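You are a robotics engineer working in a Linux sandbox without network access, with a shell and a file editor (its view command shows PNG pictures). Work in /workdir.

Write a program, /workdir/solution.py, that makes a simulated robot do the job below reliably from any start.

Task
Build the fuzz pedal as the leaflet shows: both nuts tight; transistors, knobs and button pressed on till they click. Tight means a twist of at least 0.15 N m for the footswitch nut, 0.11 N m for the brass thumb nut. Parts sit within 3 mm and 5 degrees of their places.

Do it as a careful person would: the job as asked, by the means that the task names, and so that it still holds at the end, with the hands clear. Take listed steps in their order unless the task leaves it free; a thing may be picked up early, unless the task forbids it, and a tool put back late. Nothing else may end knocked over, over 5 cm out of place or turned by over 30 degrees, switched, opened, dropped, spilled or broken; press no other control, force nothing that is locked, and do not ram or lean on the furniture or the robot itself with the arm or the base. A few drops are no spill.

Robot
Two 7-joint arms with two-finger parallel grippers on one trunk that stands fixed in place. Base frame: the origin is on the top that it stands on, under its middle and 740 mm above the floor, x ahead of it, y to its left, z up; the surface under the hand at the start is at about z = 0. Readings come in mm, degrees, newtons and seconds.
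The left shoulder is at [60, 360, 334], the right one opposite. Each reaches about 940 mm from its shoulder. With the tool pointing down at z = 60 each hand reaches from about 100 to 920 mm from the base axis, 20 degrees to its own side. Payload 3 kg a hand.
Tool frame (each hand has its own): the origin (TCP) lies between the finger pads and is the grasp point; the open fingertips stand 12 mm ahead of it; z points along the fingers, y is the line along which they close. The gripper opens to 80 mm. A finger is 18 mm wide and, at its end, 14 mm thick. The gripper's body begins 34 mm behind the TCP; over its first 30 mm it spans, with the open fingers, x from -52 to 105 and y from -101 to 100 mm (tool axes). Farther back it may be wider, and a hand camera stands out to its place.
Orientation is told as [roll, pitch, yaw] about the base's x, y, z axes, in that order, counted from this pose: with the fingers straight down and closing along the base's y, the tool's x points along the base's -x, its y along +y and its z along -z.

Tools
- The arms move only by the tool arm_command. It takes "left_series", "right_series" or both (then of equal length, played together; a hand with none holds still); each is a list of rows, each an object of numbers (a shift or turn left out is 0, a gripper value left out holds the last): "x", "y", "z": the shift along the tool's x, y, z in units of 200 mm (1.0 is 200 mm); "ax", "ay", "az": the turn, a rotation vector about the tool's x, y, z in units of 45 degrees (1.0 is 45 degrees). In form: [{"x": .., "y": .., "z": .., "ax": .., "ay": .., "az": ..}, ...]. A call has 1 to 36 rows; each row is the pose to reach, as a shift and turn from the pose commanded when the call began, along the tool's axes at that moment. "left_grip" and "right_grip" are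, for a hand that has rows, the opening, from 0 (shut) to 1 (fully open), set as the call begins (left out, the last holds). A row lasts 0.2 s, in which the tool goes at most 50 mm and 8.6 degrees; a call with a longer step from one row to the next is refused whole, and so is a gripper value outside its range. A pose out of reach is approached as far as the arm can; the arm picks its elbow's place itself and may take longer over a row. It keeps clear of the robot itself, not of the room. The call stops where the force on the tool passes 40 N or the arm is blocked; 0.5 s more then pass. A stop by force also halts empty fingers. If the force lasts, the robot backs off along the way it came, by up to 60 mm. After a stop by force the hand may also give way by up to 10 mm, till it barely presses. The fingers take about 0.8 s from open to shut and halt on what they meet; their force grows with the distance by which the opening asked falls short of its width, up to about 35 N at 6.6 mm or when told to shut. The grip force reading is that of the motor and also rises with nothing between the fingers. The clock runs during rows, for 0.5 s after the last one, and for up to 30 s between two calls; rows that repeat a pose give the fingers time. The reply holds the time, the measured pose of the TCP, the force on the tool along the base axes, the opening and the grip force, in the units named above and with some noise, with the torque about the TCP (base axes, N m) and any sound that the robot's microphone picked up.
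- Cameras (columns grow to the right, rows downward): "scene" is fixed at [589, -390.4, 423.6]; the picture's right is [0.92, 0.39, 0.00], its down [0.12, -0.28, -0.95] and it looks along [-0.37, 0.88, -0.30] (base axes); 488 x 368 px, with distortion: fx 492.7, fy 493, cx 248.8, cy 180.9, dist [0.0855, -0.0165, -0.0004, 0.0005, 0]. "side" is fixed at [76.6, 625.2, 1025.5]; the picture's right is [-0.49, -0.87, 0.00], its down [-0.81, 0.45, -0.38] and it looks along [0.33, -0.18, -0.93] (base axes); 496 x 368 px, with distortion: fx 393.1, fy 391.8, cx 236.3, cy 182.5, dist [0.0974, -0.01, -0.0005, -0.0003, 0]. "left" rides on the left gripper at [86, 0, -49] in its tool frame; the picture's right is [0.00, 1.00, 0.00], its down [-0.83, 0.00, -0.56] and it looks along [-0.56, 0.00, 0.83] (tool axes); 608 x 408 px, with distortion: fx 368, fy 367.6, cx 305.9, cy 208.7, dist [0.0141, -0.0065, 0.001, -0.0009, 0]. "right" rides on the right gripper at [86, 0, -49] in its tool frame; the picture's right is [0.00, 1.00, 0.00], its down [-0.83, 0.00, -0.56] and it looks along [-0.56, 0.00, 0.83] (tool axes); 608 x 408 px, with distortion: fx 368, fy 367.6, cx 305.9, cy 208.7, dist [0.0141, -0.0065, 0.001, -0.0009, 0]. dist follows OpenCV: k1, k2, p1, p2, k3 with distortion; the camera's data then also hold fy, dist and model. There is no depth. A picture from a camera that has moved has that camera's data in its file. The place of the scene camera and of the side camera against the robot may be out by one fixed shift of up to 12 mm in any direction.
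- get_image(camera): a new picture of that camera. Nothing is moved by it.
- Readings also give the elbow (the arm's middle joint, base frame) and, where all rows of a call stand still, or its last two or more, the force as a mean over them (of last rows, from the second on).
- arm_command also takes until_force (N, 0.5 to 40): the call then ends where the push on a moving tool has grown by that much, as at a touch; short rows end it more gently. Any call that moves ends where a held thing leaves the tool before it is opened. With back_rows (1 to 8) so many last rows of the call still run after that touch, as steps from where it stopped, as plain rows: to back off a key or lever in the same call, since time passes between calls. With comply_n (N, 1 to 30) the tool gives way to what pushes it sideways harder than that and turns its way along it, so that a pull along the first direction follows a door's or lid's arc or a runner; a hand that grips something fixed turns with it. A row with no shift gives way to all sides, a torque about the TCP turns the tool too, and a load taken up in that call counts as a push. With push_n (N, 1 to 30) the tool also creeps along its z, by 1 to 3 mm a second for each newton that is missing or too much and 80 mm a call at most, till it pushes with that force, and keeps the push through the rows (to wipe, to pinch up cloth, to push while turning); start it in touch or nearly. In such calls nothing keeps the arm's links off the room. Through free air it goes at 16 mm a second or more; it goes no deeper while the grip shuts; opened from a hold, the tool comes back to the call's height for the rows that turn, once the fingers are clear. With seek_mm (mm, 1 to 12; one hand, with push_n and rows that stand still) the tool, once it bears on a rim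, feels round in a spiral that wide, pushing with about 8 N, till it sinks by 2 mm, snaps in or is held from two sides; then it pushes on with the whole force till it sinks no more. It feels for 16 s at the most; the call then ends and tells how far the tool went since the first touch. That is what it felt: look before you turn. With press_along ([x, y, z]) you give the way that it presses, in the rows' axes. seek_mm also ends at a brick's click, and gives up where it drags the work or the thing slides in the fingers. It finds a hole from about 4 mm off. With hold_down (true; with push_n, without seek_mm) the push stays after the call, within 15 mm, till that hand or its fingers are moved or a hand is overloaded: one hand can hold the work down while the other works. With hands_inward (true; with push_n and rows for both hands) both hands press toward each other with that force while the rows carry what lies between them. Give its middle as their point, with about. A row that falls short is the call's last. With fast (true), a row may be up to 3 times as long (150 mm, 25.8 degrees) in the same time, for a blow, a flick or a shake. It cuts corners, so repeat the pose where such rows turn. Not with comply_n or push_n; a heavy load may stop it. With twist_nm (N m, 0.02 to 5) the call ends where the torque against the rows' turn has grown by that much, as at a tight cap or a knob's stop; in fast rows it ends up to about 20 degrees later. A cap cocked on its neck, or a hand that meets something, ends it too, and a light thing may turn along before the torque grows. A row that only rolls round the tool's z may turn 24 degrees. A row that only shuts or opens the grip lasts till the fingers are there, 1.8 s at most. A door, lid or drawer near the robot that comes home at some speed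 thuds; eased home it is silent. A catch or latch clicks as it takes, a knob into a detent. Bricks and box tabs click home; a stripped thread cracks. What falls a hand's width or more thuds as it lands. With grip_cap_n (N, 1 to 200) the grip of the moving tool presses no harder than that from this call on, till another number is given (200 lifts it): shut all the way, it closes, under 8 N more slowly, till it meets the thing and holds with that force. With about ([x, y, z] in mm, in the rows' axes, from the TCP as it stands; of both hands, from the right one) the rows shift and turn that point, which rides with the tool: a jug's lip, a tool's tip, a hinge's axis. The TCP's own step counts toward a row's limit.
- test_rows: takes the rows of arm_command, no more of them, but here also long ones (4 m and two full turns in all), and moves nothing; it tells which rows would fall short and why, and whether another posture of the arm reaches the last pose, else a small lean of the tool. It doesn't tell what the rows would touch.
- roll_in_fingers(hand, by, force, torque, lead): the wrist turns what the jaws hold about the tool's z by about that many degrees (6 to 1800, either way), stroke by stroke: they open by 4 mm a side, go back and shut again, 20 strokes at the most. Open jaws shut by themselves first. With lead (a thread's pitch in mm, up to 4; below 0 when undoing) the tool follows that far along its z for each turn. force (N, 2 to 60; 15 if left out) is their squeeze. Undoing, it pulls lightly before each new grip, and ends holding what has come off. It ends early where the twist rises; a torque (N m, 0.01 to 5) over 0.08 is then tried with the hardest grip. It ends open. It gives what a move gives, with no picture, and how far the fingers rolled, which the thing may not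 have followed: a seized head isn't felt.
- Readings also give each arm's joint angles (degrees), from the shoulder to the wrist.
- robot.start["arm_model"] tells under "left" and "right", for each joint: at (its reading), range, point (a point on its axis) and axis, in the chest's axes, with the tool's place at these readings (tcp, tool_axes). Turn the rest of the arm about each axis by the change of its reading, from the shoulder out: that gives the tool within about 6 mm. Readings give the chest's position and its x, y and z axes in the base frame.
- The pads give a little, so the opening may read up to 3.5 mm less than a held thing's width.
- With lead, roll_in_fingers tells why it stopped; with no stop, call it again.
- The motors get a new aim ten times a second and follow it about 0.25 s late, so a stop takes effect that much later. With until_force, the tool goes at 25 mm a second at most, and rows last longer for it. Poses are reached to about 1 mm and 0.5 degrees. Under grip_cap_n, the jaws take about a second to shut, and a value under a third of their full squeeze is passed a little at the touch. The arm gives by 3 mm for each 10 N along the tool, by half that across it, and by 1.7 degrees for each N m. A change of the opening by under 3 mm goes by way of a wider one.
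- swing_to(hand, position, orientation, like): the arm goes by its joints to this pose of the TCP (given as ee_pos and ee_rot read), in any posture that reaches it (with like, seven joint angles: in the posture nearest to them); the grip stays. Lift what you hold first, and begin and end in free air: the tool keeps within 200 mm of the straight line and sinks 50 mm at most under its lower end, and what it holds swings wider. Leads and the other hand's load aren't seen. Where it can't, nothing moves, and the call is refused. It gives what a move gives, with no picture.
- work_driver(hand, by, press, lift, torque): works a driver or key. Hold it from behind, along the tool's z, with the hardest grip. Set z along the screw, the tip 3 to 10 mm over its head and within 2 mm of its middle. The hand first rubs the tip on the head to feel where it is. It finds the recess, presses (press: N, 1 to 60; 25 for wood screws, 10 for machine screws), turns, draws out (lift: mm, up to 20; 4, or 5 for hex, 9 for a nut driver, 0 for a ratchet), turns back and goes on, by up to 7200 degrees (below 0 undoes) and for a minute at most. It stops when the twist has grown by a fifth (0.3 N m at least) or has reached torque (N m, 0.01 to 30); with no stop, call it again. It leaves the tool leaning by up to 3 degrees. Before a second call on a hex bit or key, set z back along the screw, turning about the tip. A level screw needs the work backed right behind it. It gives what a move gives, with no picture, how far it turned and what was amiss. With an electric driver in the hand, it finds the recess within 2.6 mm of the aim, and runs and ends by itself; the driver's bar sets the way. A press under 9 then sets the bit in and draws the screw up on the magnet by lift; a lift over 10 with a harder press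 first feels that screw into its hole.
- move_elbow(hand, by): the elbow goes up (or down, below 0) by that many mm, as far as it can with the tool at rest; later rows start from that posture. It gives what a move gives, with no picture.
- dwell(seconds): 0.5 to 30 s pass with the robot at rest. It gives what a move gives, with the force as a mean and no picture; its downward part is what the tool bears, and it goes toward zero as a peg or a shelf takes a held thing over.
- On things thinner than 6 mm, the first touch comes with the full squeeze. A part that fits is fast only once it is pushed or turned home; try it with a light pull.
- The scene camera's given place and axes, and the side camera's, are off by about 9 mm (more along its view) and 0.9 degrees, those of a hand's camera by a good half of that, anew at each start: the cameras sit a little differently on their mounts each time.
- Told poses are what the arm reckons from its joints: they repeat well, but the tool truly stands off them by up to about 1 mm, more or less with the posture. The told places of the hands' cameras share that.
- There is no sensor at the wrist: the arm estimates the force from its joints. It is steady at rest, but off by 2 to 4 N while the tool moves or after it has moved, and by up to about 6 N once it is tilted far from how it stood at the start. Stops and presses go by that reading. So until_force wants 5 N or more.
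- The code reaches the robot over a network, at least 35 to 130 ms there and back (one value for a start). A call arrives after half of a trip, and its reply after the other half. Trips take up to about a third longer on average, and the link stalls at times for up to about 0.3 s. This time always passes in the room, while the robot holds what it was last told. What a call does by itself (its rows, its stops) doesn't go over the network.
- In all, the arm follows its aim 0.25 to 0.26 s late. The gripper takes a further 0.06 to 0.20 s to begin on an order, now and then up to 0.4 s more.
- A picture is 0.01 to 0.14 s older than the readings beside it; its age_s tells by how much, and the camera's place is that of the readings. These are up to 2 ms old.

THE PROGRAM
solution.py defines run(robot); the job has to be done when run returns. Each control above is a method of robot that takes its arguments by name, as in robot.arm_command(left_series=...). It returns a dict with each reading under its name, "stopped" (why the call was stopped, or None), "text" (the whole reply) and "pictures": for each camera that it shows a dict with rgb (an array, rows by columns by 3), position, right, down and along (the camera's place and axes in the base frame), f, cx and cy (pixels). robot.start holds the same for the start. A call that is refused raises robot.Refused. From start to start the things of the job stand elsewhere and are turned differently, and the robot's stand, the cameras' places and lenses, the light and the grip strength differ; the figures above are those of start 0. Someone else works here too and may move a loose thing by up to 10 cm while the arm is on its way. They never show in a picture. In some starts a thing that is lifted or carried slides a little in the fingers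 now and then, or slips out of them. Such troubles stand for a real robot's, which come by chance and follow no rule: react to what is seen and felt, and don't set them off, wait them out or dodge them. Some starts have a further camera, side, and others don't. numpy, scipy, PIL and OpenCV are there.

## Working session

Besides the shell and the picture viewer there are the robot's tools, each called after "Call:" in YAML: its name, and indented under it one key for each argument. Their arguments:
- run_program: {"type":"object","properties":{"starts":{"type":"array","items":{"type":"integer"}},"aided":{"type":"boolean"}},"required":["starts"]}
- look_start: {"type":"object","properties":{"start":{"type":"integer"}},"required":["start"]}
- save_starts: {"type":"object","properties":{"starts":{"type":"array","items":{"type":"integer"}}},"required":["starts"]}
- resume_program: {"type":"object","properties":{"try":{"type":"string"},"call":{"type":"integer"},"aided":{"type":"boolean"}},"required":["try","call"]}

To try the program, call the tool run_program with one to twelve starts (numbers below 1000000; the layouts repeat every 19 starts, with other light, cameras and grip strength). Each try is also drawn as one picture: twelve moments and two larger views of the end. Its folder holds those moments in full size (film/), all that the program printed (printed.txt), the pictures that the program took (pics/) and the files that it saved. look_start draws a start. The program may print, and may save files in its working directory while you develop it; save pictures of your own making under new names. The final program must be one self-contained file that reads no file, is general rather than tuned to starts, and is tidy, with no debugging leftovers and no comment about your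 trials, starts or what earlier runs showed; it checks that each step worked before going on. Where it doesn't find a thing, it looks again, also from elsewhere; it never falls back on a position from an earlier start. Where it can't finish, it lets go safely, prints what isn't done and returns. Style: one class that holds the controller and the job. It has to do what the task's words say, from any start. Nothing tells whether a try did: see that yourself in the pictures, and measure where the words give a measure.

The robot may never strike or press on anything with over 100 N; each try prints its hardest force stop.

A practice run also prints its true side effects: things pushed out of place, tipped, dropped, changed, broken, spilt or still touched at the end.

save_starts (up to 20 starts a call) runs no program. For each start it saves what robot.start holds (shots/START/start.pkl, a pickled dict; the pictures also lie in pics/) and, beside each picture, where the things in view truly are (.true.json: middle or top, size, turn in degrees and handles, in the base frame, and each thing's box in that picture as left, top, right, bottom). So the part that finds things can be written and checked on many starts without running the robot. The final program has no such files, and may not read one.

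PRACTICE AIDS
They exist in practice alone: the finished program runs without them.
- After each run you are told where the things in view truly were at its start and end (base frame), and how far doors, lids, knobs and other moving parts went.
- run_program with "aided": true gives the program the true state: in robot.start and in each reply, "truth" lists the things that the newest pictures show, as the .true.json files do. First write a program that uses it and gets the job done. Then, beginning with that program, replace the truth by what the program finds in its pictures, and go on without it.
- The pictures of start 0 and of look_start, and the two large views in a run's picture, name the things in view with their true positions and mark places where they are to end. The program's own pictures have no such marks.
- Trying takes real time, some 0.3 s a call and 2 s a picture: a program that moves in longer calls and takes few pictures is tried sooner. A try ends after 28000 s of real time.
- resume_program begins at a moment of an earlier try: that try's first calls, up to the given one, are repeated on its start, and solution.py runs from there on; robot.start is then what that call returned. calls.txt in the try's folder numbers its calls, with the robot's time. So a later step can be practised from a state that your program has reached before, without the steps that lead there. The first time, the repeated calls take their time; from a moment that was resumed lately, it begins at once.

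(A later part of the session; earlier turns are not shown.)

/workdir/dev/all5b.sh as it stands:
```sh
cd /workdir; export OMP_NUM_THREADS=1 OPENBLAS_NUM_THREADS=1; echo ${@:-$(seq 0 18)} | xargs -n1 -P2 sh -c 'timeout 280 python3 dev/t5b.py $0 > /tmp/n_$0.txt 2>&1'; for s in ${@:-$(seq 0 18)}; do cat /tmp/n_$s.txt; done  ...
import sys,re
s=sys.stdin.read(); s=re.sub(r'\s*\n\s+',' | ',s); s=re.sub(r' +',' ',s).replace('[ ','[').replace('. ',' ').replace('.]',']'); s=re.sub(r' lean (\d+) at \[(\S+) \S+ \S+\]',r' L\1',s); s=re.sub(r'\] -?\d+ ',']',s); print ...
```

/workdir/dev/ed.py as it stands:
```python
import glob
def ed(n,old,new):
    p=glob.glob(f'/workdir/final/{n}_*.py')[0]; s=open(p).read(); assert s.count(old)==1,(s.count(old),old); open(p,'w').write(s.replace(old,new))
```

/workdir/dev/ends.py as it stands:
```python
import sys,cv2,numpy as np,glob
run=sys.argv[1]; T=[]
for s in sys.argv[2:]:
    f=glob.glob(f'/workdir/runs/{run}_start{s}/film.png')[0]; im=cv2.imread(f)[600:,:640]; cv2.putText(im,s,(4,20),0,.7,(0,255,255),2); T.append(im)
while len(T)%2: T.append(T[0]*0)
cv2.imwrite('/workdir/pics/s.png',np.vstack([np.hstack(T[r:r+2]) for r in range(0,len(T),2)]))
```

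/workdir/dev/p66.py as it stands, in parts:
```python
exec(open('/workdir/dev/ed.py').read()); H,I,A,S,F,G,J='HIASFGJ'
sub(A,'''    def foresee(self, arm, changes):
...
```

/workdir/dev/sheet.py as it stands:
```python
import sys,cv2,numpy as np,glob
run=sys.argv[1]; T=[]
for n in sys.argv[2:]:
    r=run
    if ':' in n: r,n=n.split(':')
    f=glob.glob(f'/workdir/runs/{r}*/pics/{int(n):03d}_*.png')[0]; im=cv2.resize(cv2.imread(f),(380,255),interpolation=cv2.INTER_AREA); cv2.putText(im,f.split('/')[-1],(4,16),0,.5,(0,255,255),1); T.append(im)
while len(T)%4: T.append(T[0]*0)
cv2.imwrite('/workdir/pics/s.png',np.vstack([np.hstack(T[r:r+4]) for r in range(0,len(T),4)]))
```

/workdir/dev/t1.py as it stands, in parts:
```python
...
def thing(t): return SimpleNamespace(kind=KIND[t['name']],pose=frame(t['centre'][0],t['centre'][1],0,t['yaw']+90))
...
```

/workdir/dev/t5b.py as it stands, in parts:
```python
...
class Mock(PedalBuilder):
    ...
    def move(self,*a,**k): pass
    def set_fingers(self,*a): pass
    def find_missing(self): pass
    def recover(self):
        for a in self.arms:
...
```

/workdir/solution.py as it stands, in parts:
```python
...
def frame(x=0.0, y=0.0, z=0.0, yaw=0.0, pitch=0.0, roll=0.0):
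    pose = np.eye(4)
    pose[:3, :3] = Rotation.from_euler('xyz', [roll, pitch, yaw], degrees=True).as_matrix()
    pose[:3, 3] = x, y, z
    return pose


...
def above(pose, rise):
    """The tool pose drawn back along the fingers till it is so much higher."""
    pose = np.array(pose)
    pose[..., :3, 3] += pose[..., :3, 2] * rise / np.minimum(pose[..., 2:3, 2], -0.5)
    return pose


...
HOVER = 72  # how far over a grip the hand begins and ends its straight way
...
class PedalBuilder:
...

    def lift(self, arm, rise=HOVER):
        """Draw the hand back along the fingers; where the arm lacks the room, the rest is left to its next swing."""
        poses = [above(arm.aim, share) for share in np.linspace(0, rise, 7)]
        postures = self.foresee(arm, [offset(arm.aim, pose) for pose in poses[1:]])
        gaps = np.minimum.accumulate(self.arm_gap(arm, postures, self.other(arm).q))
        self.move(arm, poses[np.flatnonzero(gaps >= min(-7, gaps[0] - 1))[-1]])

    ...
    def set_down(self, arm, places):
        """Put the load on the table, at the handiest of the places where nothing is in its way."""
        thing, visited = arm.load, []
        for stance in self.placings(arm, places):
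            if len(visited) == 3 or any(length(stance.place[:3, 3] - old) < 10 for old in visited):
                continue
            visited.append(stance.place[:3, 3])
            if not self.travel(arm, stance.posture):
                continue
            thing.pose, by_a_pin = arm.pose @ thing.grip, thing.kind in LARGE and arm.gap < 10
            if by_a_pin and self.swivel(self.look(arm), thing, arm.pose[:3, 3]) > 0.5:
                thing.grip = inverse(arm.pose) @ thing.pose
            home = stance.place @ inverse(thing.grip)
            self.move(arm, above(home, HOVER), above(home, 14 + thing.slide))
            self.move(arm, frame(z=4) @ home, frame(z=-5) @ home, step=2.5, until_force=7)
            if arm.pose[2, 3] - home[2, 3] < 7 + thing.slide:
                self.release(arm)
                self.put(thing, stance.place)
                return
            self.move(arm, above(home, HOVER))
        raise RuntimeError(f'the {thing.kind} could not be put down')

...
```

```bash
cd /workdir && python3 - <<'EOF'
exec(open('/workdir/dev/ed.py').read())
ed('50','''            self.move(arm, above(home, HOVER), above(home, 14 + thing.slide))
''','''            self.move(arm, above(home, HOVER), frame(z=HOVER / 2) @ home, frame(z=14 + thing.slide) @ home)
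''')
s=open('dev/t5b.py').read()
if 'def lift' not in s: open('dev/t5b.py','w').write(s.replace("    def set_fingers(self,*a): pass\n","    def set_fingers(self,*a): pass\n    def lift(self,*a): pass\n"))
EOF
cat final/*.py > solution.py; awk 'length>120{print FILENAME": "FNR}' solution.py; timeout 560 sh dev/all5b.sh | cut -c1-330
```

```text
/workdir/dev/t5b.py:21: RuntimeWarning: invalid value encountered in arccos | self.out.append(f'\n {t.kind} {t.pose[:2,3].round()} {heading(t.pose):.0f} -> {s[0].place[:2,3].round()} {heading(s[0].place):.0f} {arm.name} c{self.last.cost:.0f} lean {np.degrees(np.arccos(-g[2,2])):.0f} at {g[:3,3].round()}\n '); self.put(t,s[0].pla
0 | base [224 680]-> [170 688]Lc6 lean nan at [-14 0 42] | l5 | board [267 398]-> [290 598]Lc9 L40 | l5 l5 | tr [296 226]-> [365 628]Lc6 L20 | l5 l4 l3 | fs [213 314]-> [305 553]Lc11 L40 | l7 (tilt18 z327) l8 l4/280 l5/280 | knob [212 530]-> [320 643]Lc6 L40 | l3 | knob [261 510]-> [335 613]Lc5 L40 | l4 | button [171 532]-> [320
1 r5 r2 r3 r3 r3 | spacer [97 52]-> [380 103]Rc7 L34 | r1 | fs [495 -82]-> [200 103]Rc3 L0 | r2 r6 r3/280 (tilt29 z218) | fs nut [494 486]-> [260 88]Lc7 L18 | r4/140 r5 | knob [204 282]-> [335 73]Rc10 L0 | r2 r2 (33s)
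2 | knob [183 267]-> [350 23]Rc7 L34 | battery [438 264]-> [200 98]Rc5 L0 | r2 | board [319 403]-> [425 68]Rc5 L20 | r3 | tr [209 416]-> [380 98]Rc7 L34 | r3 | tr [496 196]-> [275 263]Rc5 L18 | r3 r2 r3 r3 | cover [459 393]-> [320 353]Rc13 L18 | r5 (tilt2 z221) l11/250 | fs nut [444 525]-> [245 83]Lc3 L20 | r4/280 r2 | knob [135
3 | button [195 306]-> [365 -2]Rc9 L34 | battery [435 274]-> [320 118]Rc3 L0 | r3 r4 r3 | tr [473 194]-> [335 298]Rc4 L18 | r3 r2 r2 r5 | cover [378 411]-> [320 358]Rc6 L18 | r6 r3/280 r2/280 | knob [248 457]-> [305 118]Rc7 L34 | r2 | knob [97 189]-> [245 118]Rc5 L18 | r2 r2 (23s)
4 r7 r5 r3 r3 r2 | spacer [195 294]-> [395 163]Rc6 L34 | r2 r2 r8 | thumb nut [251 396]-> [395 163]Rc4 L18 | r2/280 (tilt1 z221) r3/280 r2 r2 r2 (17s)
5 r4 r3 r2 l5 l2 l3 l2 r7 r5/280 | fs nut [199 395]-> [350 43]Rc7 L34 | r3/120 r2 l9 r3 (13s)
6 l4 l2 r4 | tr [499 -97]-> [410 43]Rc5 L18 | r3 r2 r2 r2 r6 r3/230 | fs nut [98 219]-> [320 73]Rc7 L34 | r3/280 l4 (tilt5 z223) l3 r3 (14s)
7 r5 r2 r3 r3 r2 r4 r2 r6 r3/130 | fs nut [89 228]-> [335 58]Rc10 L34 | r3/280 r2 | knob [175 314]-> [410 73]Rc14 L34 | r2 l6 (13s)
8 (tilt50 z132) | knob [116 245]-> [245 -17]Rc18 L34 | fs nut [141 195]-> [320 -32]Rc3 L0 | r3 r3 r2 r3 r2 r2 r6 r7 r3/280 r3/280 r2 r3 l9 (20s)
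9 | base [362 454]-> [365 43]Rc9 L34 | r3 | board [310 127]-> [275 163]Rc3 L0 | r2 r2 r7 r2 r2 l4 r7 r2/280 | fs nut [217 359]-> [395 -62]Rc5 L18 | r2/280 r2 | knob [69 172]-> [425 -17]Rc4 L18 | r2 r2 (29s)
10 | base [188 167]-> [185 163]Rc3 L0 | r3 r4 r3 r5 r2 r2 r2 r6 | thumb nut [404 458]-> [335 148]Lc5 L0 | r4/280 r5/140 r2 | knob [494 389]-> [290 88]Lc6 L18 | r3 | button [412 377]-> [215 13]Rc3 L18 | r3 (22s)
11 r5 r2 r3 | tr [41 68]-> [320 103]Rc7 L34 | r3 r6 | spacer [164 294]-> [305 88]Rc23 L34 | r2 r4 r5 (tilt9 z224) | thumb nut [442 469]-> [305 88]Lc5 L0 | r4/280 (tilt41 z195) | fs nut [318 487]-> [380 283]Lc9 L34 | r4/280 r3 | knob [484 127]-> [335 103]Rc4 L18 | r2 | button [209 374]-> [320 283]Rc5 L18 | r2 (16s)
12 r4 r4 r3 r3 r2 r2 r2 r6 | thumb nut [300 414]-> [395 118]Rc3 L18 | r2/280 (tilt29 z186) | fs nut [370 487]-> [275 103]Lc8 L18 | r4/280 r2 r3 | button [168 347]-> [260 103]Lc34 L55 | r3 (15s)
13 (tilt37 z263) | battery [168 268]-> [245 -2]Rc20 L18 | r3 r2 r3 r3 r3 r3 r2 r6 r3/260 r3/260 r2 l5 (tilt16 z102) | button [328 401]-> [305 268]Rc5 L18 | r2 (16s)
Setback: the arm found no way.
14 | button [496 230]-> [365 -32]Rc6 L18 | r3 | board [174 58]-> [275 28]Rc2 L0 | r3 r3 r3 r2 | spacer [142 212]-> [410 88]Rc3 L18 | r2 r3 r5 (tilt11 z226) | thumb nut [567 449]-> [410 88]Lc12 L0 | l3/260 l7/280 NOWAY (tilt16 z278) l5 | knob [194 446]-> [395 88]Lc15 L40 | l3 r3 (20s)
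15 r5 | board [185 264]-> [365 103]Rc5 L0 | r5 r3 r5 r2 r2 r3 r6 r2/280 r2/280 r2 | knob [233 418]-> [380 268]Rc5 L18 | r2 | button [384 455]-> [230 103]Lc7 L40 | r3 (19s)
16 | base [122 129]-> [170 118]Rc5 L0 | r3 r3 r3 r4 r2 r3 | fs [166 5]-> [245 163]Rc3 L0 | r3 | knob [428 351]-> [260 163]Rc3 L18 | thumb nut [421 408]-> [350 103]Lc4 L0 | RAKE cover Lc12 [30 40 46 -104 104 38] lean 40 | cover [355 403]-> [335 -32]Lc6 L20 | r7 r2/280 r3/130 r2 r2 r3 (38s)
17 | base [289 242]-> [275 188]Rc4 L0 | cover [291 356]-> [335 368]Rc3 L0 | tr [157 294]-> [215 23]Rc22 L55 | (tilt23 z102) | battery [111 216]-> [365 113]Rc9 L18 | r2 (tilt22 z172) | board [148 551]-> [395 98]Lc30 L55 | r7 r3 r3 r2 r2 | fs [410 362]-> [335 98]Rc4 L18 | r2 r6 | thumb nut [374 437]-> [365 188]Lc5 L20 | r4/280 (ti
18 | base [461 733]-> [350 718]Lc4 L0 | battery [350 322]-> [350 583]Lc4 L20 | l4 | board [180 375]-> [365 613]Lc20 L55 | l4 | tr [187 265]-> [365 643]Lc11 L40 | l4 | tr [264 483]-> [365 643]Lc6 L40 | l3 l5 | spacer [268 323]-> [380 583]Lc7 L40 | l3 l5 | cover [140 627]-> [305 568]Lc7 L20 | l9 l8/270 | fs nut [282 364]-> [215 64
```

```bash
cd /workdir && grep -l "FAILED\|Traceback" /tmp/n_*.txt; grep -c . /tmp/n_*.txt | wc -l; tail -qn1 /tmp/n_*.txt | grep -o '([0-9]*s)' | tr '\n' ' '; python3 -m pyflakes solution.py 2>&1 | head; cp -r final final_v3; cp solution.py solution_final_v3.py
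```

```text
19
(75s) (33s) (22s) (16s) (15s) (16s) (20s) (19s) (38s) (74s) (76s) (47s) (23s) (17s) (13s) (14s) (13s) (20s) (29s) 
python3.13: No module named pyflakes
```

Call:
run_program:
  starts: [234,235,236,237,238,239,240,241,242,243,244,245]
  aided: false

```text
start 234: the program ran to its end; ended at 1460 s after 889 calls; force stops 0; side effects: none; picture: runs/081_start234/film.png
truly, at the start (base frame, mm): pedal base middle [377.0, 163.0, 29.0], turned -90.0 degrees; pedal battery middle [207.0, -59.0, 9.0], turned -83.0 degrees; fuzz circuit board middle [349.0, 15.0, 18.0], turned -91.0 degrees; spacer middle [463.0, -8.0, 9.0], turned -123.0 degrees; spacer middle [249.0, 10.0, 9.0], turned -49.0 degrees; footswitch middle [253.0, 59.0, 25.0], turned -68.0 degrees; pedal cover middle [317.0, 328.0, 22.0], turned -92.0 degrees; transistor middle [242.0, 116.0, 8.0], turned 132.0 degrees; pedal knob middle [404.0, 414.0, 8.0], turned 87.0 degrees; transistor middle [499.0, -97.0, 8.0], turned -101.0 degrees; pedal knob middle [448.0, 445.0, 8.0], turned 88.0 degrees; footswitch nut middle [98.0, 219.0, 5.0], turned 169.0 degrees; brass thumb nut middle [398.0, 258.0, 6.0], turned -34.0 degrees; footswitch button middle [243.0, 243.0, 6.0], turned 167.0 degrees; pedal leaflet middle [609.0, 150.0, 133.0], turned -86.0 degrees; switch tip middle [436.0, -135.0, 9.0], turned -90.0 degrees
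truly, at the end (base frame, mm): pedal base middle [374.0, 163.0, 29.0], turned -92.0 degrees; pedal battery middle [404.0, 163.0, 15.0], turned -91.0 degrees; fuzz circuit board middle [402.0, 163.0, 44.0], turned -91.0 degrees; spacer middle [360.0, 163.0, 37.0], turned -140.0 degrees; spacer middle [444.0, 162.0, 37.0], turned -111.0 degrees; footswitch middle [312.0, 165.0, 43.0], turned -94.0 degrees; pedal cover middle [374.0, 164.0, 28.0], turned -92.0 degrees; transistor middle [385.0, 177.0, 36.0], turned 101.0 degrees; pedal knob middle [412.0, 148.0, 59.0], turned 55.0 degrees; transistor middle [384.0, 150.0, 36.0], turned -117.0 degrees; pedal knob middle [413.0, 177.0, 59.0], turned -33.0 degrees; footswitch nut middle [312.0, 165.0, 53.0], turned 89.0 degrees; brass thumb nut middle [444.0, 161.0, 54.0], turned 88.0 degrees; footswitch button middle [312.0, 165.0, 67.0], turned 149.0 degrees
Fitted the battery.
Fitted the board.
Fitted the transistor.
Fitted the transistor.
Fitted the spacer.
Fitted the spacer.
Fitted the footswitch.
Fitted the cover.
Fitted the thumb nut.
Fitted the footswitch nut.
Fitted the knob.
Fitted the knob.
Fitted the button.

start 235: the program ran to its end; ended at 1516 s after 988 calls; force stops 0; side effects: none; picture: runs/081_start235/film.png
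truly, at the start (base frame, mm): pedal base middle [396.0, 163.0, 29.0], turned -75.0 degrees; pedal battery middle [237.0, 137.0, 9.0], turned -152.0 degrees; fuzz circuit board middle [250.0, 36.0, 18.0], turned -88.0 degrees; spacer middle [337.0, -62.0, 9.0], turned -91.0 degrees; spacer middle [150.0, -6.0, 9.0], turned 130.0 degrees; footswitch middle [455.0, 51.0, 25.0], turned 74.0 degrees; pedal cover middle [347.0, 288.0, 22.0], turned 84.0 degrees; transistor middle [229.0, 264.0, 8.0], turned -97.0 degrees; pedal knob middle [258.0, 198.0, 8.0], turned 38.0 degrees; transistor middle [330.0, 28.0, 8.0], turned -139.0 degrees; pedal knob middle [175.0, 315.0, 8.0], turned -80.0 degrees; footswitch nut middle [89.0, 228.0, 5.0], turned 80.0 degrees; brass thumb nut middle [372.0, 363.0, 6.0], turned -13.0 degrees; footswitch button middle [436.0, 357.0, 6.0], turned 138.0 degrees; pedal leaflet middle [613.0, 176.0, 133.0], turned -89.0 degrees; switch tip middle [436.0, -135.0, 9.0], turned -90.0 degrees
truly, at the end (base frame, mm): pedal base middle [395.0, 164.0, 29.0], turned -77.0 degrees; pedal battery middle [423.0, 172.0, 15.0], turned -77.0 degrees; fuzz circuit board middle [421.0, 170.0, 44.0], turned -77.0 degrees; spacer middle [381.0, 160.0, 37.0], turned -167.0 degrees; spacer middle [462.0, 180.0, 37.0], turned -22.0 degrees; footswitch middle [334.0, 150.0, 43.0], turned 102.0 degrees; pedal cover middle [394.0, 165.0, 28.0], turned -77.0 degrees; transistor middle [407.0, 153.0, 36.0], turned -132.0 degrees; pedal knob middle [434.0, 158.0, 59.0], turned -69.0 degrees; transistor middle [401.0, 179.0, 36.0], turned -127.0 degrees; pedal knob middle [428.0, 186.0, 59.0], turned -128.0 degrees; footswitch nut middle [334.0, 150.0, 53.0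], turned 143.0 degrees; brass thumb nut middle [463.0, 180.0, 54.0], turned 165.0 degrees; footswitch button middle [334.0, 150.0, 67.0], turned 91.0 degrees
Fitted the battery.
Setback: the board has slid in the fingers.
Setback: the board slipped out of the fingers.
Setback: the board has slid in the fingers.
Fitted the board.
Fitted the transistor.
Fitted the transistor.
Fitted the spacer.
Fitted the spacer.
Fitted the footswitch.
Fitted the cover.
Setback: the footswitch nut slipped out of the fingers.
Setback: the footswitch nut slipped out of the fingers.
Setback: the knob is not where it was.
Fitted the thumb nut.
Fitted the footswitch nut.
Fitted the knob.
Fitted the knob.
Fitted the button.

start 236: the program ran to its end; ended at 1400 s after 851 calls; force stops 0; side effects: none; picture: runs/081_start236/film.png
truly, at the start (base frame, mm): pedal base middle [266.0, 181.0, 29.0], turned 85.0 degrees; pedal battery middle [410.0, 64.0, 9.0], turned -116.0 degrees; fuzz circuit board middle [432.0, 147.0, 18.0], turned -71.0 degrees; spacer middle [433.0, -70.0, 9.0], turned -94.0 degrees; spacer middle [318.0, 32.0, 9.0], turned -98.0 degrees; footswitch middle [240.0, -95.0, 25.0], turned -165.0 degrees; pedal cover middle [317.0, 283.0, 22.0], turned -95.0 degrees; transistor middle [249.0, 53.0, 8.0], turned 118.0 degrees; pedal knob middle [116.0, 245.0, 8.0], turned -166.0 degrees; transistor middle [385.0, 14.0, 8.0], turned 73.0 degrees; pedal knob middle [454.0, 317.0, 8.0], turned -95.0 degrees; footswitch nut middle [141.0, 195.0, 5.0], turned 77.0 degrees; brass thumb nut middle [260.0, 351.0, 6.0], turned -70.0 degrees; footswitch button middle [384.0, 396.0, 6.0], turned 155.0 degrees; pedal leaflet middle [611.0, 180.0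, 133.0], turned -90.0 degrees; switch tip middle [436.0, -135.0, 9.0], turned -90.0 degrees
truly, at the end (base frame, mm): pedal base middle [276.0, 148.0, 29.0], turned 25.0 degrees; pedal battery middle [264.0, 175.0, 15.0], turned 26.0 degrees; fuzz circuit board middle [264.0, 174.0, 44.0], turned 26.0 degrees; spacer middle [246.0, 211.0, 37.0], turned -24.0 degrees; spacer middle [282.0, 136.0, 37.0], turned -104.0 degrees; footswitch middle [303.0, 92.0, 43.0], turned -157.0 degrees; pedal cover middle [277.0, 149.0, 28.0], turned 25.0 degrees; transistor middle [284.0, 164.0, 36.0], turned 159.0 degrees; pedal knob middle [247.0, 177.0, 59.0], turned 160.0 degrees; transistor middle [260.0, 152.0, 36.0], turned 98.0 degrees; pedal knob middle [273.0, 190.0, 59.0], turned -99.0 degrees; footswitch nut middle [303.0, 92.0, 53.0], turned 27.0 degrees; brass thumb nut middle [246.0, 211.0, 54.0], turned -98.0 degrees; footswitch button middle [303.0, 92.0, 67.0], turned 135.0 degrees
Fitted the battery.
Setback: the board is not where it was.
Fitted the board.
Fitted the transistor.
Fitted the transistor.
Fitted the spacer.
Fitted the spacer.
Fitted the footswitch.
Fitted the cover.
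Fitted the thumb nut.
Fitted the footswitch nut.
Fitted the knob.
Fitted the knob.
Fitted the button.

start 237: the program ran to its end; ended at 1435 s after 919 calls; force stops 1, the hardest at 40 N; side effects: none; picture: runs/081_start237/film.png
truly, at the start (base frame, mm): pedal base middle [362.0, 454.0, 29.0], turned -67.0 degrees; pedal battery middle [421.0, -17.0, 9.0], turned -100.0 degrees; fuzz circuit board middle [310.0, 127.0, 18.0], turned 178.0 degrees; spacer middle [191.0, 178.0, 9.0], turned -89.0 degrees; spacer middle [257.0, 31.0, 9.0], turned -170.0 degrees; footswitch middle [206.0, -71.0, 25.0], turned 48.0 degrees; pedal cover middle [356.0, 280.0, 22.0], turned -112.0 degrees; transistor middle [231.0, 86.0, 8.0], turned 46.0 degrees; pedal knob middle [363.0, 187.0, 8.0], turned -111.0 degrees; transistor middle [489.0, 254.0, 8.0], turned 174.0 degrees; pedal knob middle [69.0, 172.0, 8.0], turned -100.0 degrees; footswitch nut middle [217.0, 359.0, 5.0], turned 43.0 degrees; brass thumb nut middle [238.0, 218.0, 6.0], turned -170.0 degrees; footswitch button middle [415.0, 166.0, 6.0], turned 95.0 degrees; pedal leaflet middle [620.0, 240.0, 133.0], turned -89.0 degrees; switch tip middle [436.0, -135.0, 9.0], turned -90.0 degrees
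truly, at the end (base frame, mm): pedal base middle [336.0, -73.0, 29.0], turned -98.0 degrees; pedal battery middle [365.0, -76.0, 15.0], turned -98.0 degrees; fuzz circuit board middle [363.0, -76.0, 44.0], turned -98.0 degrees; spacer middle [322.0, -70.0, 37.0], turned -98.0 degrees; spacer middle [405.0, -83.0, 37.0], turned 121.0 degrees; footswitch middle [275.0, -63.0, 43.0], turned -11.0 degrees; pedal cover middle [336.0, -72.0, 28.0], turned -99.0 degrees; transistor middle [347.0, -60.0, 36.0], turned -22.0 degrees; pedal knob middle [371.0, -92.0, 59.0], turned 166.0 degrees; transistor middle [343.0, -87.0, 36.0], turned 137.0 degrees; pedal knob middle [375.0, -63.0, 59.0], turned 146.0 degrees; footswitch nut middle [275.0, -63.0, 53.0], turned -20.0 degrees; brass thumb nut middle [405.0, -83.0, 54.0], turned 129.0 degrees; footswitch button middle [275.0, -63.0, 67.0], turned 101.0 degrees
Fitted the battery.
Fitted the board.
Fitted the transistor.
Fitted the transistor.
Fitted the spacer.
Fitted the spacer.
Setback: the footswitch has slid in the fingers.
Fitted the footswitch.
Fitted the cover.
Fitted the thumb nut.
Fitted the footswitch nut.
Fitted the knob.
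Fitted the knob.
Fitted the button.

start 238: the program ran to its end; ended at 1355 s after 861 calls; force stops 0; side effects: none; picture: runs/081_start238/film.png
truly, at the start (base frame, mm): pedal base middle [188.0, 167.0, 29.0], turned -115.0 degrees; pedal battery middle [302.0, -41.0, 9.0], turned 118.0 degrees; fuzz circuit board middle [443.0, 4.0, 18.0], turned -50.0 degrees; spacer middle [384.0, -87.0, 9.0], turned 98.0 degrees; spacer middle [360.0, 144.0, 9.0], turned -111.0 degrees; footswitch middle [421.0, 107.0, 25.0], turned 136.0 degrees; pedal cover middle [417.0, 287.0, 22.0], turned 112.0 degrees; transistor middle [430.0, 161.0, 8.0], turned -14.0 degrees; pedal knob middle [232.0, 42.0, 8.0], turned 179.0 degrees; transistor middle [196.0, -50.0, 8.0], turned 60.0 degrees; pedal knob middle [494.0, 389.0, 8.0], turned 158.0 degrees; footswitch nut middle [234.0, 340.0, 5.0], turned 99.0 degrees; brass thumb nut middle [404.0, 458.0, 6.0], turned -108.0 degrees; footswitch button middle [412.0, 377.0, 6.0], turned 58.0 degrees; pedal leaflet middle [623.0, 183.0, 133.0], turned -90.0 degrees; switch tip middle [436.0, -135.0, 9.0], turned -90.0 degrees
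truly, at the end (base frame, mm): pedal base middle [216.0, 114.0, 29.0], turned -114.0 degrees; pedal battery middle [244.0, 101.0, 15.0], turned -114.0 degrees; fuzz circuit board middle [242.0, 103.0, 44.0], turned -114.0 degrees; spacer middle [204.0, 120.0, 37.0], turned 177.0 degrees; spacer middle [280.0, 85.0, 37.0], turned -105.0 degrees; footswitch middle [160.0, 139.0, 43.0], turned 154.0 degrees; pedal cover middle [216.0, 113.0, 28.0], turned -114.0 degrees; pedal knob middle [258.0, 111.0, 59.0], turned -175.0 degrees; pedal knob middle [246.0, 85.0, 59.0], turned 59.0 degrees; footswitch nut middle [160.0, 139.0, 53.0], turned 51.0 degrees; brass thumb nut middle [280.0, 85.0, 54.0], turned 67.0 degrees; footswitch button middle [160.0, 139.0, 67.0], turned -176.0 degrees
Setback: the base is not where it was.
Setback: the battery did not go in.
Fitted the battery.
Fitted the board.
Fitted the transistor.
Fitted the transistor.
Fitted the spacer.
Fitted the spacer.
Fitted the footswitch.
Fitted the cover.
Fitted the thumb nut.
Fitted the footswitch nut.
Fitted the knob.
Fitted the knob.
Fitted the button.

start 239: the program ran to its end; ended at 1168 s after 749 calls; force stops 0; side effects: none; picture: runs/081_start239/film.png
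truly, at the start (base frame, mm): pedal base middle [321.0, 184.0, 29.0], turned 97.0 degrees; pedal battery middle [421.0, 23.0, 9.0], turned -12.0 degrees; fuzz circuit board middle [291.0, 3.0, 18.0], turned -88.0 degrees; spacer middle [235.0, -97.0, 9.0], turned 41.0 degrees; spacer middle [164.0, 294.0, 9.0], turned 160.0 degrees; footswitch middle [467.0, 87.0, 25.0], turned 3.0 degrees; pedal cover middle [357.0, 361.0, 22.0], turned -21.0 degrees; transistor middle [41.0, 68.0, 8.0], turned 1.0 degrees; pedal knob middle [240.0, 258.0, 8.0], turned -5.0 degrees; transistor middle [190.0, 8.0, 8.0], turned 19.0 degrees; pedal knob middle [484.0, 127.0, 8.0], turned -48.0 degrees; footswitch nut middle [318.0, 487.0, 5.0], turned -89.0 degrees; brass thumb nut middle [442.0, 469.0, 6.0], turned -27.0 degrees; footswitch button middle [209.0, 374.0, 6.0], turned -99.0 degrees; pedal leaflet middle [612.0, 170.0, 133.0], turned -90.0 degrees; switch tip middle [436.0, -135.0, 9.0], turned -90.0 degrees
truly, at the end (base frame, mm): pedal base middle [321.0, 185.0, 29.0], turned 96.0 degrees; pedal battery middle [291.0, 182.0, 15.0], turned 97.0 degrees; fuzz circuit board middle [294.0, 182.0, 44.0], turned 96.0 degrees; spacer middle [335.0, 187.0, 37.0], turned -43.0 degrees; footswitch middle [382.0, 192.0, 43.0], turned 3.0 degrees; pedal cover middle [321.0, 185.0, 28.0], turned 96.0 degrees; pedal knob middle [285.0, 167.0, 59.0], turned -58.0 degrees; transistor middle [313.0, 171.0, 36.0], turned -114.0 degrees; pedal knob middle [282.0, 196.0, 59.0], turned -162.0 degrees; footswitch nut middle [382.0, 192.0, 53.0], turned 160.0 degrees; brass thumb nut middle [251.0, 177.0, 54.0], turned -42.0 degrees; footswitch button middle [382.0, 192.0, 67.0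], turned -154.0 degrees
Fitted the battery.
Fitted the board.
Setback: the transistor is not where it was.
Fitted the transistor.
Fitted the transistor.
Fitted the spacer.
Fitted the spacer.
Fitted the footswitch.
Setback: the cover did not go in.
Fitted the cover.
Fitted the thumb nut.
Fitted the footswitch nut.
Fitted the knob.
Fitted the knob.
Fitted the button.

start 240: the program ran to its end; ended at 1266 s after 787 calls; force stops 0; side effects: none; picture: runs/081_start240/film.png
truly, at the start (base frame, mm): pedal base middle [321.0, 201.0, 29.0], turned -84.0 degrees; pedal battery middle [326.0, 108.0, 9.0], turned 152.0 degrees; fuzz circuit board middle [179.0, -20.0, 18.0], turned -105.0 degrees; spacer middle [294.0, 14.0, 9.0], turned -12.0 degrees; spacer middle [401.0, 100.0, 9.0], turned -101.0 degrees; footswitch middle [138.0, 162.0, 25.0], turned -149.0 degrees; pedal cover middle [378.0, 338.0, 22.0], turned -101.0 degrees; transistor middle [454.0, 96.0, 8.0], turned 84.0 degrees; pedal knob middle [226.0, 61.0, 8.0], turned -114.0 degrees; transistor middle [303.0, -33.0, 8.0], turned -130.0 degrees; pedal knob middle [454.0, 151.0, 8.0], turned -112.0 degrees; footswitch nut middle [370.0, 487.0, 5.0], turned 170.0 degrees; brass thumb nut middle [300.0, 414.0, 6.0], turned -75.0 degrees; footswitch button middle [168.0, 347.0, 6.0], turned -76.0 degrees; pedal leaflet middle [608.0, 166.0, 133.0], turned -93.0 degrees; switch tip middle [436.0, -135.0, 9.0], turned -90.0 degrees
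truly, at the end (base frame, mm): pedal base middle [323.0, 202.0, 29.0], turned -86.0 degrees; pedal battery middle [353.0, 204.0, 15.0], turned -87.0 degrees; fuzz circuit board middle [350.0, 204.0, 44.0], turned -87.0 degrees; spacer middle [393.0, 206.0, 37.0], turned 10.0 degrees; spacer middle [309.0, 201.0, 37.0], turned -69.0 degrees; footswitch middle [261.0, 198.0, 43.0], turned 180.0 degrees; pedal cover middle [323.0, 202.0, 28.0], turned -86.0 degrees; transistor middle [334.0, 189.0, 36.0], turned 117.0 degrees; pedal knob middle [360.0, 219.0, 59.0], turned 176.0 degrees; transistor middle [332.0, 216.0, 36.0], turned -76.0 degrees; pedal knob middle [362.0, 190.0, 59.0], turned -48.0 degrees; footswitch nut middle [261.0, 198.0, 53.0], turned 10.0 degrees; brass thumb nut middle [392.0, 206.0, 54.0], turned -46.0 degrees; footswitch button middle [261.0, 198.0, 67.0], turned -133.0 degrees
Fitted the battery.
Fitted the board.
Setback: the transistor is not where it was.
Fitted the transistor.
Fitted the transistor.
Fitted the spacer.
Fitted the spacer.
Fitted the footswitch.
Fitted the cover.
Fitted the thumb nut.
Fitted the footswitch nut.
Fitted the knob.
Fitted the knob.
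Fitted the button.

start 241: the program ran to its end; ended at 240 s after 94 calls; force stops 0; side effects: none; picture: runs/081_start241/film.png
truly, at the start (base frame, mm): pedal base middle [311.0, 176.0, 29.0], turned -92.0 degrees; pedal battery middle [168.0, 268.0, 9.0], turned 6.0 degrees; fuzz circuit board middle [337.0, 41.0, 18.0], turned 32.0 degrees; spacer middle [315.0, -88.0, 9.0], turned -52.0 degrees; spacer middle [483.0, 30.0, 9.0], turned 69.0 degrees; footswitch middle [334.0, -45.0, 25.0], turned -41.0 degrees; pedal cover middle [298.0, 329.0, 22.0], turned -89.0 degrees; transistor middle [211.0, 69.0, 8.0], turned -4.0 degrees; pedal knob middle [444.0, 394.0, 8.0], turned -91.0 degrees; transistor middle [235.0, 102.0, 8.0], turned 126.0 degrees; pedal knob middle [440.0, 92.0, 8.0], turned -47.0 degrees; footswitch nut middle [272.0, 257.0, 5.0], turned -106.0 degrees; brass thumb nut middle [372.0, 263.0, 6.0], turned -78.0 degrees; footswitch button middle [328.0, 401.0, 6.0], turned 86.0 degrees; pedal leaflet middle [620.0, 170.0, 133.0], turned -90.0 degrees; switch tip middle [436.0, -135.0, 9.0], turned -90.0 degrees
truly, at the end (base frame, mm): pedal base middle [311.0, 176.0, 29.0], turned -92.0 degrees; pedal battery middle [132.0, 339.0, 9.0], turned -4.0 degrees; fuzz circuit board middle [337.0, 41.0, 18.0], turned 32.0 degrees; spacer middle [315.0, -88.0, 9.0], turned -52.0 degrees; spacer middle [483.0, 30.0, 9.0], turned 69.0 degrees; footswitch middle [334.0, -45.0, 25.0], turned -41.0 degrees; pedal cover middle [298.0, 329.0, 22.0], turned -89.0 degrees; transistor middle [211.0, 69.0, 8.0], turned -4.0 degrees; pedal knob middle [444.0, 394.0, 8.0], turned -91.0 degrees; transistor middle [235.0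, 102.0, 8.0], turned 126.0 degrees; pedal knob middle [440.0, 92.0, 8.0], turned -47.0 degrees; footswitch nut middle [272.0, 257.0, 5.0], turned -106.0 degrees; brass thumb nut middle [372.0, 263.0, 6.0], turned -78.0 degrees; footswitch button middle [328.0, 401.0, 6.0], turned 86.0 degrees
Setback: the battery is not where it was.
Setback: the battery is out of reach.
Setback: the battery is out of reach.
Setback: the battery is out of reach.
Setback: the battery is out of reach.
Setback: the battery is out of reach.
Setback: the battery is out of reach.
Setback: the battery is out of reach.
Not done: battery, board, transistor, transistor, spacer, spacer, footswitch, cover, thumb nut, footswitch nut, knob, knob, button.

start 242: the program ran to its end; ended at 2189 s after 1098 calls; force stops 0; side effects: none; picture: runs/081_start242/film.png
truly, at the start (base frame, mm): pedal base middle [361.0, 171.0, 29.0], turned -82.0 degrees; pedal battery middle [347.0, 40.0, 9.0], turned 92.0 degrees; fuzz circuit board middle [174.0, 58.0, 18.0], turned -149.0 degrees; spacer middle [305.0, 92.0, 9.0], turned 65.0 degrees; spacer middle [142.0, 212.0, 9.0], turned -6.0 degrees; footswitch middle [468.0, -92.0, 25.0], turned -173.0 degrees; pedal cover middle [335.0, 368.0, 22.0], turned -26.0 degrees; transistor middle [186.0, 200.0, 8.0], turned 145.0 degrees; pedal knob middle [491.0, 442.0, 8.0], turned -93.0 degrees; transistor middle [257.0, 241.0, 8.0], turned 112.0 degrees; pedal knob middle [194.0, 446.0, 8.0], turned -67.0 degrees; footswitch nut middle [457.0, 384.0, 5.0], turned -10.0 degrees; brass thumb nut middle [567.0, 449.0, 6.0], turned 129.0 degrees; footswitch button middle [496.0, 230.0, 6.0], turned -6.0 degrees; pedal leaflet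 middle [620.0, 170.0, 133.0], turned -90.0 degrees; switch tip middle [436.0, -135.0, 9.0], turned -90.0 degrees
truly, at the end (base frame, mm): pedal base middle [337.0, 211.0, 29.0], turned -81.0 degrees; pedal battery middle [367.0, 215.0, 15.0], turned -82.0 degrees; fuzz circuit board middle [364.0, 215.0, 44.0], turned -82.0 degrees; spacer middle [323.0, 208.0, 37.0], turned -2.0 degrees; spacer middle [406.0, 222.0, 37.0], turned 92.0 degrees; footswitch middle [276.0, 202.0, 43.0], turned -171.0 degrees; pedal cover middle [336.0, 211.0, 28.0], turned -82.0 degrees; transistor middle [345.0, 226.0, 36.0], turned 124.0 degrees; pedal knob middle [491.0, 442.0, 8.0], turned -93.0 degrees; transistor middle [349.0, 199.0, 36.0], turned 133.0 degrees; pedal knob middle [320.0, 358.0, 8.0], turned -82.0 degrees; footswitch nut middle [457.0, 384.0, 5.0], turned -10.0 degrees; brass thumb nut middle [643.0, 410.0, 6.0], turned 127.0 degrees; footswitch button middle [364.0, -31.0, 6.0], turned -51.0 degrees
Setback: the battery has slid in the fingers.
Fitted the battery.
Fitted the board.
Fitted the transistor.
Fitted the transistor.
Fitted the spacer.
Fitted the spacer.
Fitted the footswitch.
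Fitted the cover.
Setback: the thumb nut is not where it was.
Setback: the thumb nut is not where it was.
Setback: the thumb nut is not where it was.
Setback: the thumb nut is nowhere to be seen.
Setback: the thumb nut is not where it was.
Setback: the thumb nut does not rest as it seemed.
Setback: the thumb nut does not rest as it seemed.
Setback: the thumb nut is not where it was.
Setback: the thumb nut is not where it was.
Setback: the thumb nut is not where it was.
Setback: the thumb nut is not where it was.
Setback: the fingers did not close on the thumb nut.
Setback: the thumb nut is not where it was.
Setback: the thumb nut is nowhere to be seen.
Setback: the thumb nut is not where it was.
Setback: the thumb nut is not where it was.
Setback: the thumb nut does not rest as it seemed.
Setback: there is no room for this grip on the thumb nut.
Setback: the thumb nut does not rest as it seemed.
Setback: there is no room to turn the thumb nut over.
Setback: the thumb nut is not where it was.
Setback: the thumb nut does not rest as it seemed.
Setback: the thumb nut is not where it was.
Setback: the thumb nut is not where it was.
Setback: the thumb nut is not where it was.
Setback: the thumb nut does not rest as it seemed.
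Setback: the thumb nut is not where it was.
Setback: the thumb nut does not rest as it seemed.
Setback: the thumb nut does not rest as it seemed.
Setback: the thumb nut is not where it was.
Not done: thumb nut, footswitch nut, knob, knob, button.

start 243: the program ran to its end; ended at 1299 s after 807 calls; force stops 0; side effects: none; picture: runs/081_start243/film.png
truly, at the start (base frame, mm): pedal base middle [343.0, 181.0, 29.0], turned -91.0 degrees; pedal battery middle [440.0, 67.0, 9.0], turned 142.0 degrees; fuzz circuit board middle [185.0, 264.0, 18.0], turned -171.0 degrees; spacer middle [335.0, 26.0, 9.0], turned 109.0 degrees; spacer middle [178.0, 163.0, 9.0], turned -11.0 degrees; footswitch middle [151.0, 73.0, 25.0], turned -141.0 degrees; pedal cover middle [355.0, 308.0, 22.0], turned 110.0 degrees; transistor middle [368.0, -28.0, 8.0], turned 11.0 degrees; pedal knob middle [257.0, 114.0, 8.0], turned -48.0 degrees; transistor middle [285.0, -94.0, 8.0], turned -26.0 degrees; pedal knob middle [232.0, 418.0, 8.0], turned 133.0 degrees; footswitch nut middle [203.0, 58.0, 5.0], turned -150.0 degrees; brass thumb nut middle [382.0, 41.0, 6.0], turned 21.0 degrees; footswitch button middle [384.0, 455.0, 6.0], turned -177.0 degrees; pedal leaflet middle [611.0, 182.0, 133.0], turned -87.0 degrees; switch tip middle [436.0, -135.0, 9.0], turned -90.0 degrees
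truly, at the end (base frame, mm): pedal base middle [345.0, 182.0, 29.0], turned -92.0 degrees; pedal battery middle [375.0, 181.0, 15.0], turned -92.0 degrees; fuzz circuit board middle [373.0, 181.0, 44.0], turned -93.0 degrees; spacer middle [415.0, 179.0, 37.0], turned 121.0 degrees; spacer middle [331.0, 182.0, 37.0], turned -91.0 degrees; footswitch middle [283.0, 184.0, 43.0], turned 175.0 degrees; pedal cover middle [345.0, 182.0, 27.0], turned -92.0 degrees; transistor middle [356.0, 195.0, 36.0], turned 18.0 degrees; pedal knob middle [382.0, 166.0, 59.0], turned -65.0 degrees; transistor middle [354.0, 168.0, 36.0], turned -69.0 degrees; pedal knob middle [384.0, 195.0, 59.0], turned -6.0 degrees; footswitch nut middle [283.0, 184.0, 53.0], turned 112.0 degrees; brass thumb nut middle [415.0, 179.0, 54.0], turned 123.0 degrees; footswitch button middle [283.0, 184.0, 67.0], turned 155.0 degrees
Fitted the battery.
Setback: there is no room for this grip on the board.
Fitted the board.
Fitted the transistor.
Fitted the transistor.
Fitted the spacer.
Fitted the spacer.
Fitted the footswitch.
Fitted the cover.
Setback: the thumb nut is not where it was.
Fitted the thumb nut.
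Fitted the footswitch nut.
Fitted the knob.
Fitted the knob.
Setback: the button has slid in the fingers.
Fitted the button.

start 244: the program ran to its end; ended at 1496 s after 943 calls; force stops 0; side effects: none; picture: runs/081_start244/film.png
truly, at the start (base frame, mm): pedal base middle [122.0, 129.0, 29.0], turned -16.0 degrees; pedal battery middle [314.0, 45.0, 9.0], turned 39.0 degrees; fuzz circuit board middle [413.0, 212.0, 18.0], turned 100.0 degrees; spacer middle [472.0, -29.0, 9.0], turned -92.0 degrees; spacer middle [263.0, 157.0, 9.0], turned -15.0 degrees; footswitch middle [166.0, 5.0, 25.0], turned 95.0 degrees; pedal cover middle [359.0, 478.0, 22.0], turned -93.0 degrees; transistor middle [332.0, 175.0, 8.0], turned -128.0 degrees; pedal knob middle [428.0, 351.0, 8.0], turned -121.0 degrees; transistor middle [450.0, 145.0, 8.0], turned -111.0 degrees; pedal knob middle [402.0, 150.0, 8.0], turned 79.0 degrees; footswitch nut middle [450.0, 105.0, 5.0], turned -176.0 degrees; brass thumb nut middle [421.0, 408.0, 6.0], turned -64.0 degrees; footswitch button middle [277.0, 320.0, 6.0], turned 139.0 degrees; pedal leaflet middle [613.0, 52.0, 133.0], turned -90.0 degrees; switch tip middle [436.0, -135.0, 9.0], turned -90.0 degrees
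truly, at the end (base frame, mm): pedal base middle [169.0, 128.0, 29.0], turned -136.0 degrees; pedal battery middle [189.0, 106.0, 15.0], turned -136.0 degrees; fuzz circuit board middle [188.0, 109.0, 44.0], turned -136.0 degrees; spacer middle [217.0, 77.0, 37.0], turned -5.0 degrees; spacer middle [159.0, 138.0, 37.0], turned 120.0 degrees; footswitch middle [126.0, 173.0, 43.0], turned 41.0 degrees; pedal cover middle [168.0, 129.0, 28.0], turned -136.0 degrees; transistor middle [185.0, 131.0, 36.0], turned -111.0 degrees; pedal knob middle [206.0, 111.0, 59.0], turned -123.0 degrees; transistor middle [166.0, 112.0, 36.0], turned -112.0 degrees; pedal knob middle [185.0, 91.0, 59.0], turned 65.0 degrees; footswitch nut middle [126.0, 173.0, 53.0], turned -121.0 degrees; brass thumb nut middle [217.0, 77.0, 54.0], turned -138.0 degrees; footswitch button middle [126.0, 173.0, 67.0], turned 77.0 degrees
Setback: the base is nowhere to be seen.
Fitted the battery.
Fitted the board.
Fitted the transistor.
Fitted the transistor.
Fitted the spacer.
Fitted the spacer.
Fitted the footswitch.
Fitted the cover.
Fitted the thumb nut.
Fitted the footswitch nut.
Fitted the knob.
Fitted the knob.
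Fitted the button.

start 245: the program ran to its end; ended at 1262 s after 795 calls; force stops 0; side effects: none; picture: runs/081_start245/film.png
truly, at the start (base frame, mm): pedal base middle [289.0, 242.0, 29.0], turned -81.0 degrees; pedal battery middle [111.0, 216.0, 9.0], turned 78.0 degrees; fuzz circuit board middle [148.0, 551.0, 18.0], turned 126.0 degrees; spacer middle [411.0, 251.0, 9.0], turned -13.0 degrees; spacer middle [318.0, 68.0, 9.0], turned 79.0 degrees; footswitch middle [410.0, 362.0, 25.0], turned -51.0 degrees; pedal cover middle [291.0, 356.0, 22.0], turned -85.0 degrees; transistor middle [157.0, 294.0, 8.0], turned 40.0 degrees; pedal knob middle [266.0, 539.0, 8.0], turned -6.0 degrees; transistor middle [156.0, 117.0, 8.0], turned 58.0 degrees; pedal knob middle [256.0, 465.0, 8.0], turned -124.0 degrees; footswitch nut middle [161.0, 409.0, 5.0], turned -66.0 degrees; brass thumb nut middle [374.0, 437.0, 6.0], turned -14.0 degrees; footswitch button middle [435.0, 434.0, 6.0], turned 46.0 degrees; pedal leaflet middle [570.0, 270.0, 133.0], turned -90.0 degrees; switch tip middle [386.0, -35.0, 9.0], turned -90.0 degrees
truly, at the end (base frame, mm): pedal base middle [276.0, 188.0, 29.0], turned -22.0 degrees; pedal battery middle [287.0, 217.0, 15.0], turned -22.0 degrees; spacer middle [302.0, 254.0, 37.0], turned 25.0 degrees; spacer middle [271.0, 176.0, 37.0], turned 28.0 degrees; footswitch middle [252.0, 132.0, 43.0], turned -112.0 degrees; pedal cover middle [276.0, 189.0, 28.0], turned -22.0 degrees; transistor middle [293.0, 193.0, 36.0], turned 103.0 degrees; pedal knob middle [304.0, 218.0, 59.0], turned -116.0 degrees; pedal knob middle [277.0, 229.0, 59.0], turned -175.0 degrees; footswitch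 nut middle [252.0, 132.0, 53.0], turned -167.0 degrees; brass thumb nut middle [302.0, 253.0, 54.0], turned -107.0 degrees; footswitch button middle [252.0, 132.0, 67.0], turned 54.0 degrees
Setback: the battery did not go in.
Fitted the battery.
Fitted the board.
Fitted the transistor.
Fitted the transistor.
Fitted the spacer.
Fitted the spacer.
Fitted the footswitch.
Fitted the cover.
Fitted the thumb nut.
Fitted the footswitch nut.
Fitted the knob.
Fitted the knob.
Fitted the button.
```

```bash
cd /workdir && ls runs/081_start241/pics/*.png | tail -12 | xargs -n1 basename | tr '\n' ' '; python3 dev/ends.py 081 241 242; cp pics/s.png pics/s2.png; L=$(ls runs/081_start241/pics/*.png | tail -8 | xargs -n1 basename | cut -d_ -f1); python3 dev/sheet.py 081_start241 $L
```

```text
081_right.png 083_right.png 085_right.png 088_right.png 090_right.png 092_right.png 096_right.png 100_right.png 102_right.png 106_right.png 109_right.png 111_right.png 
```

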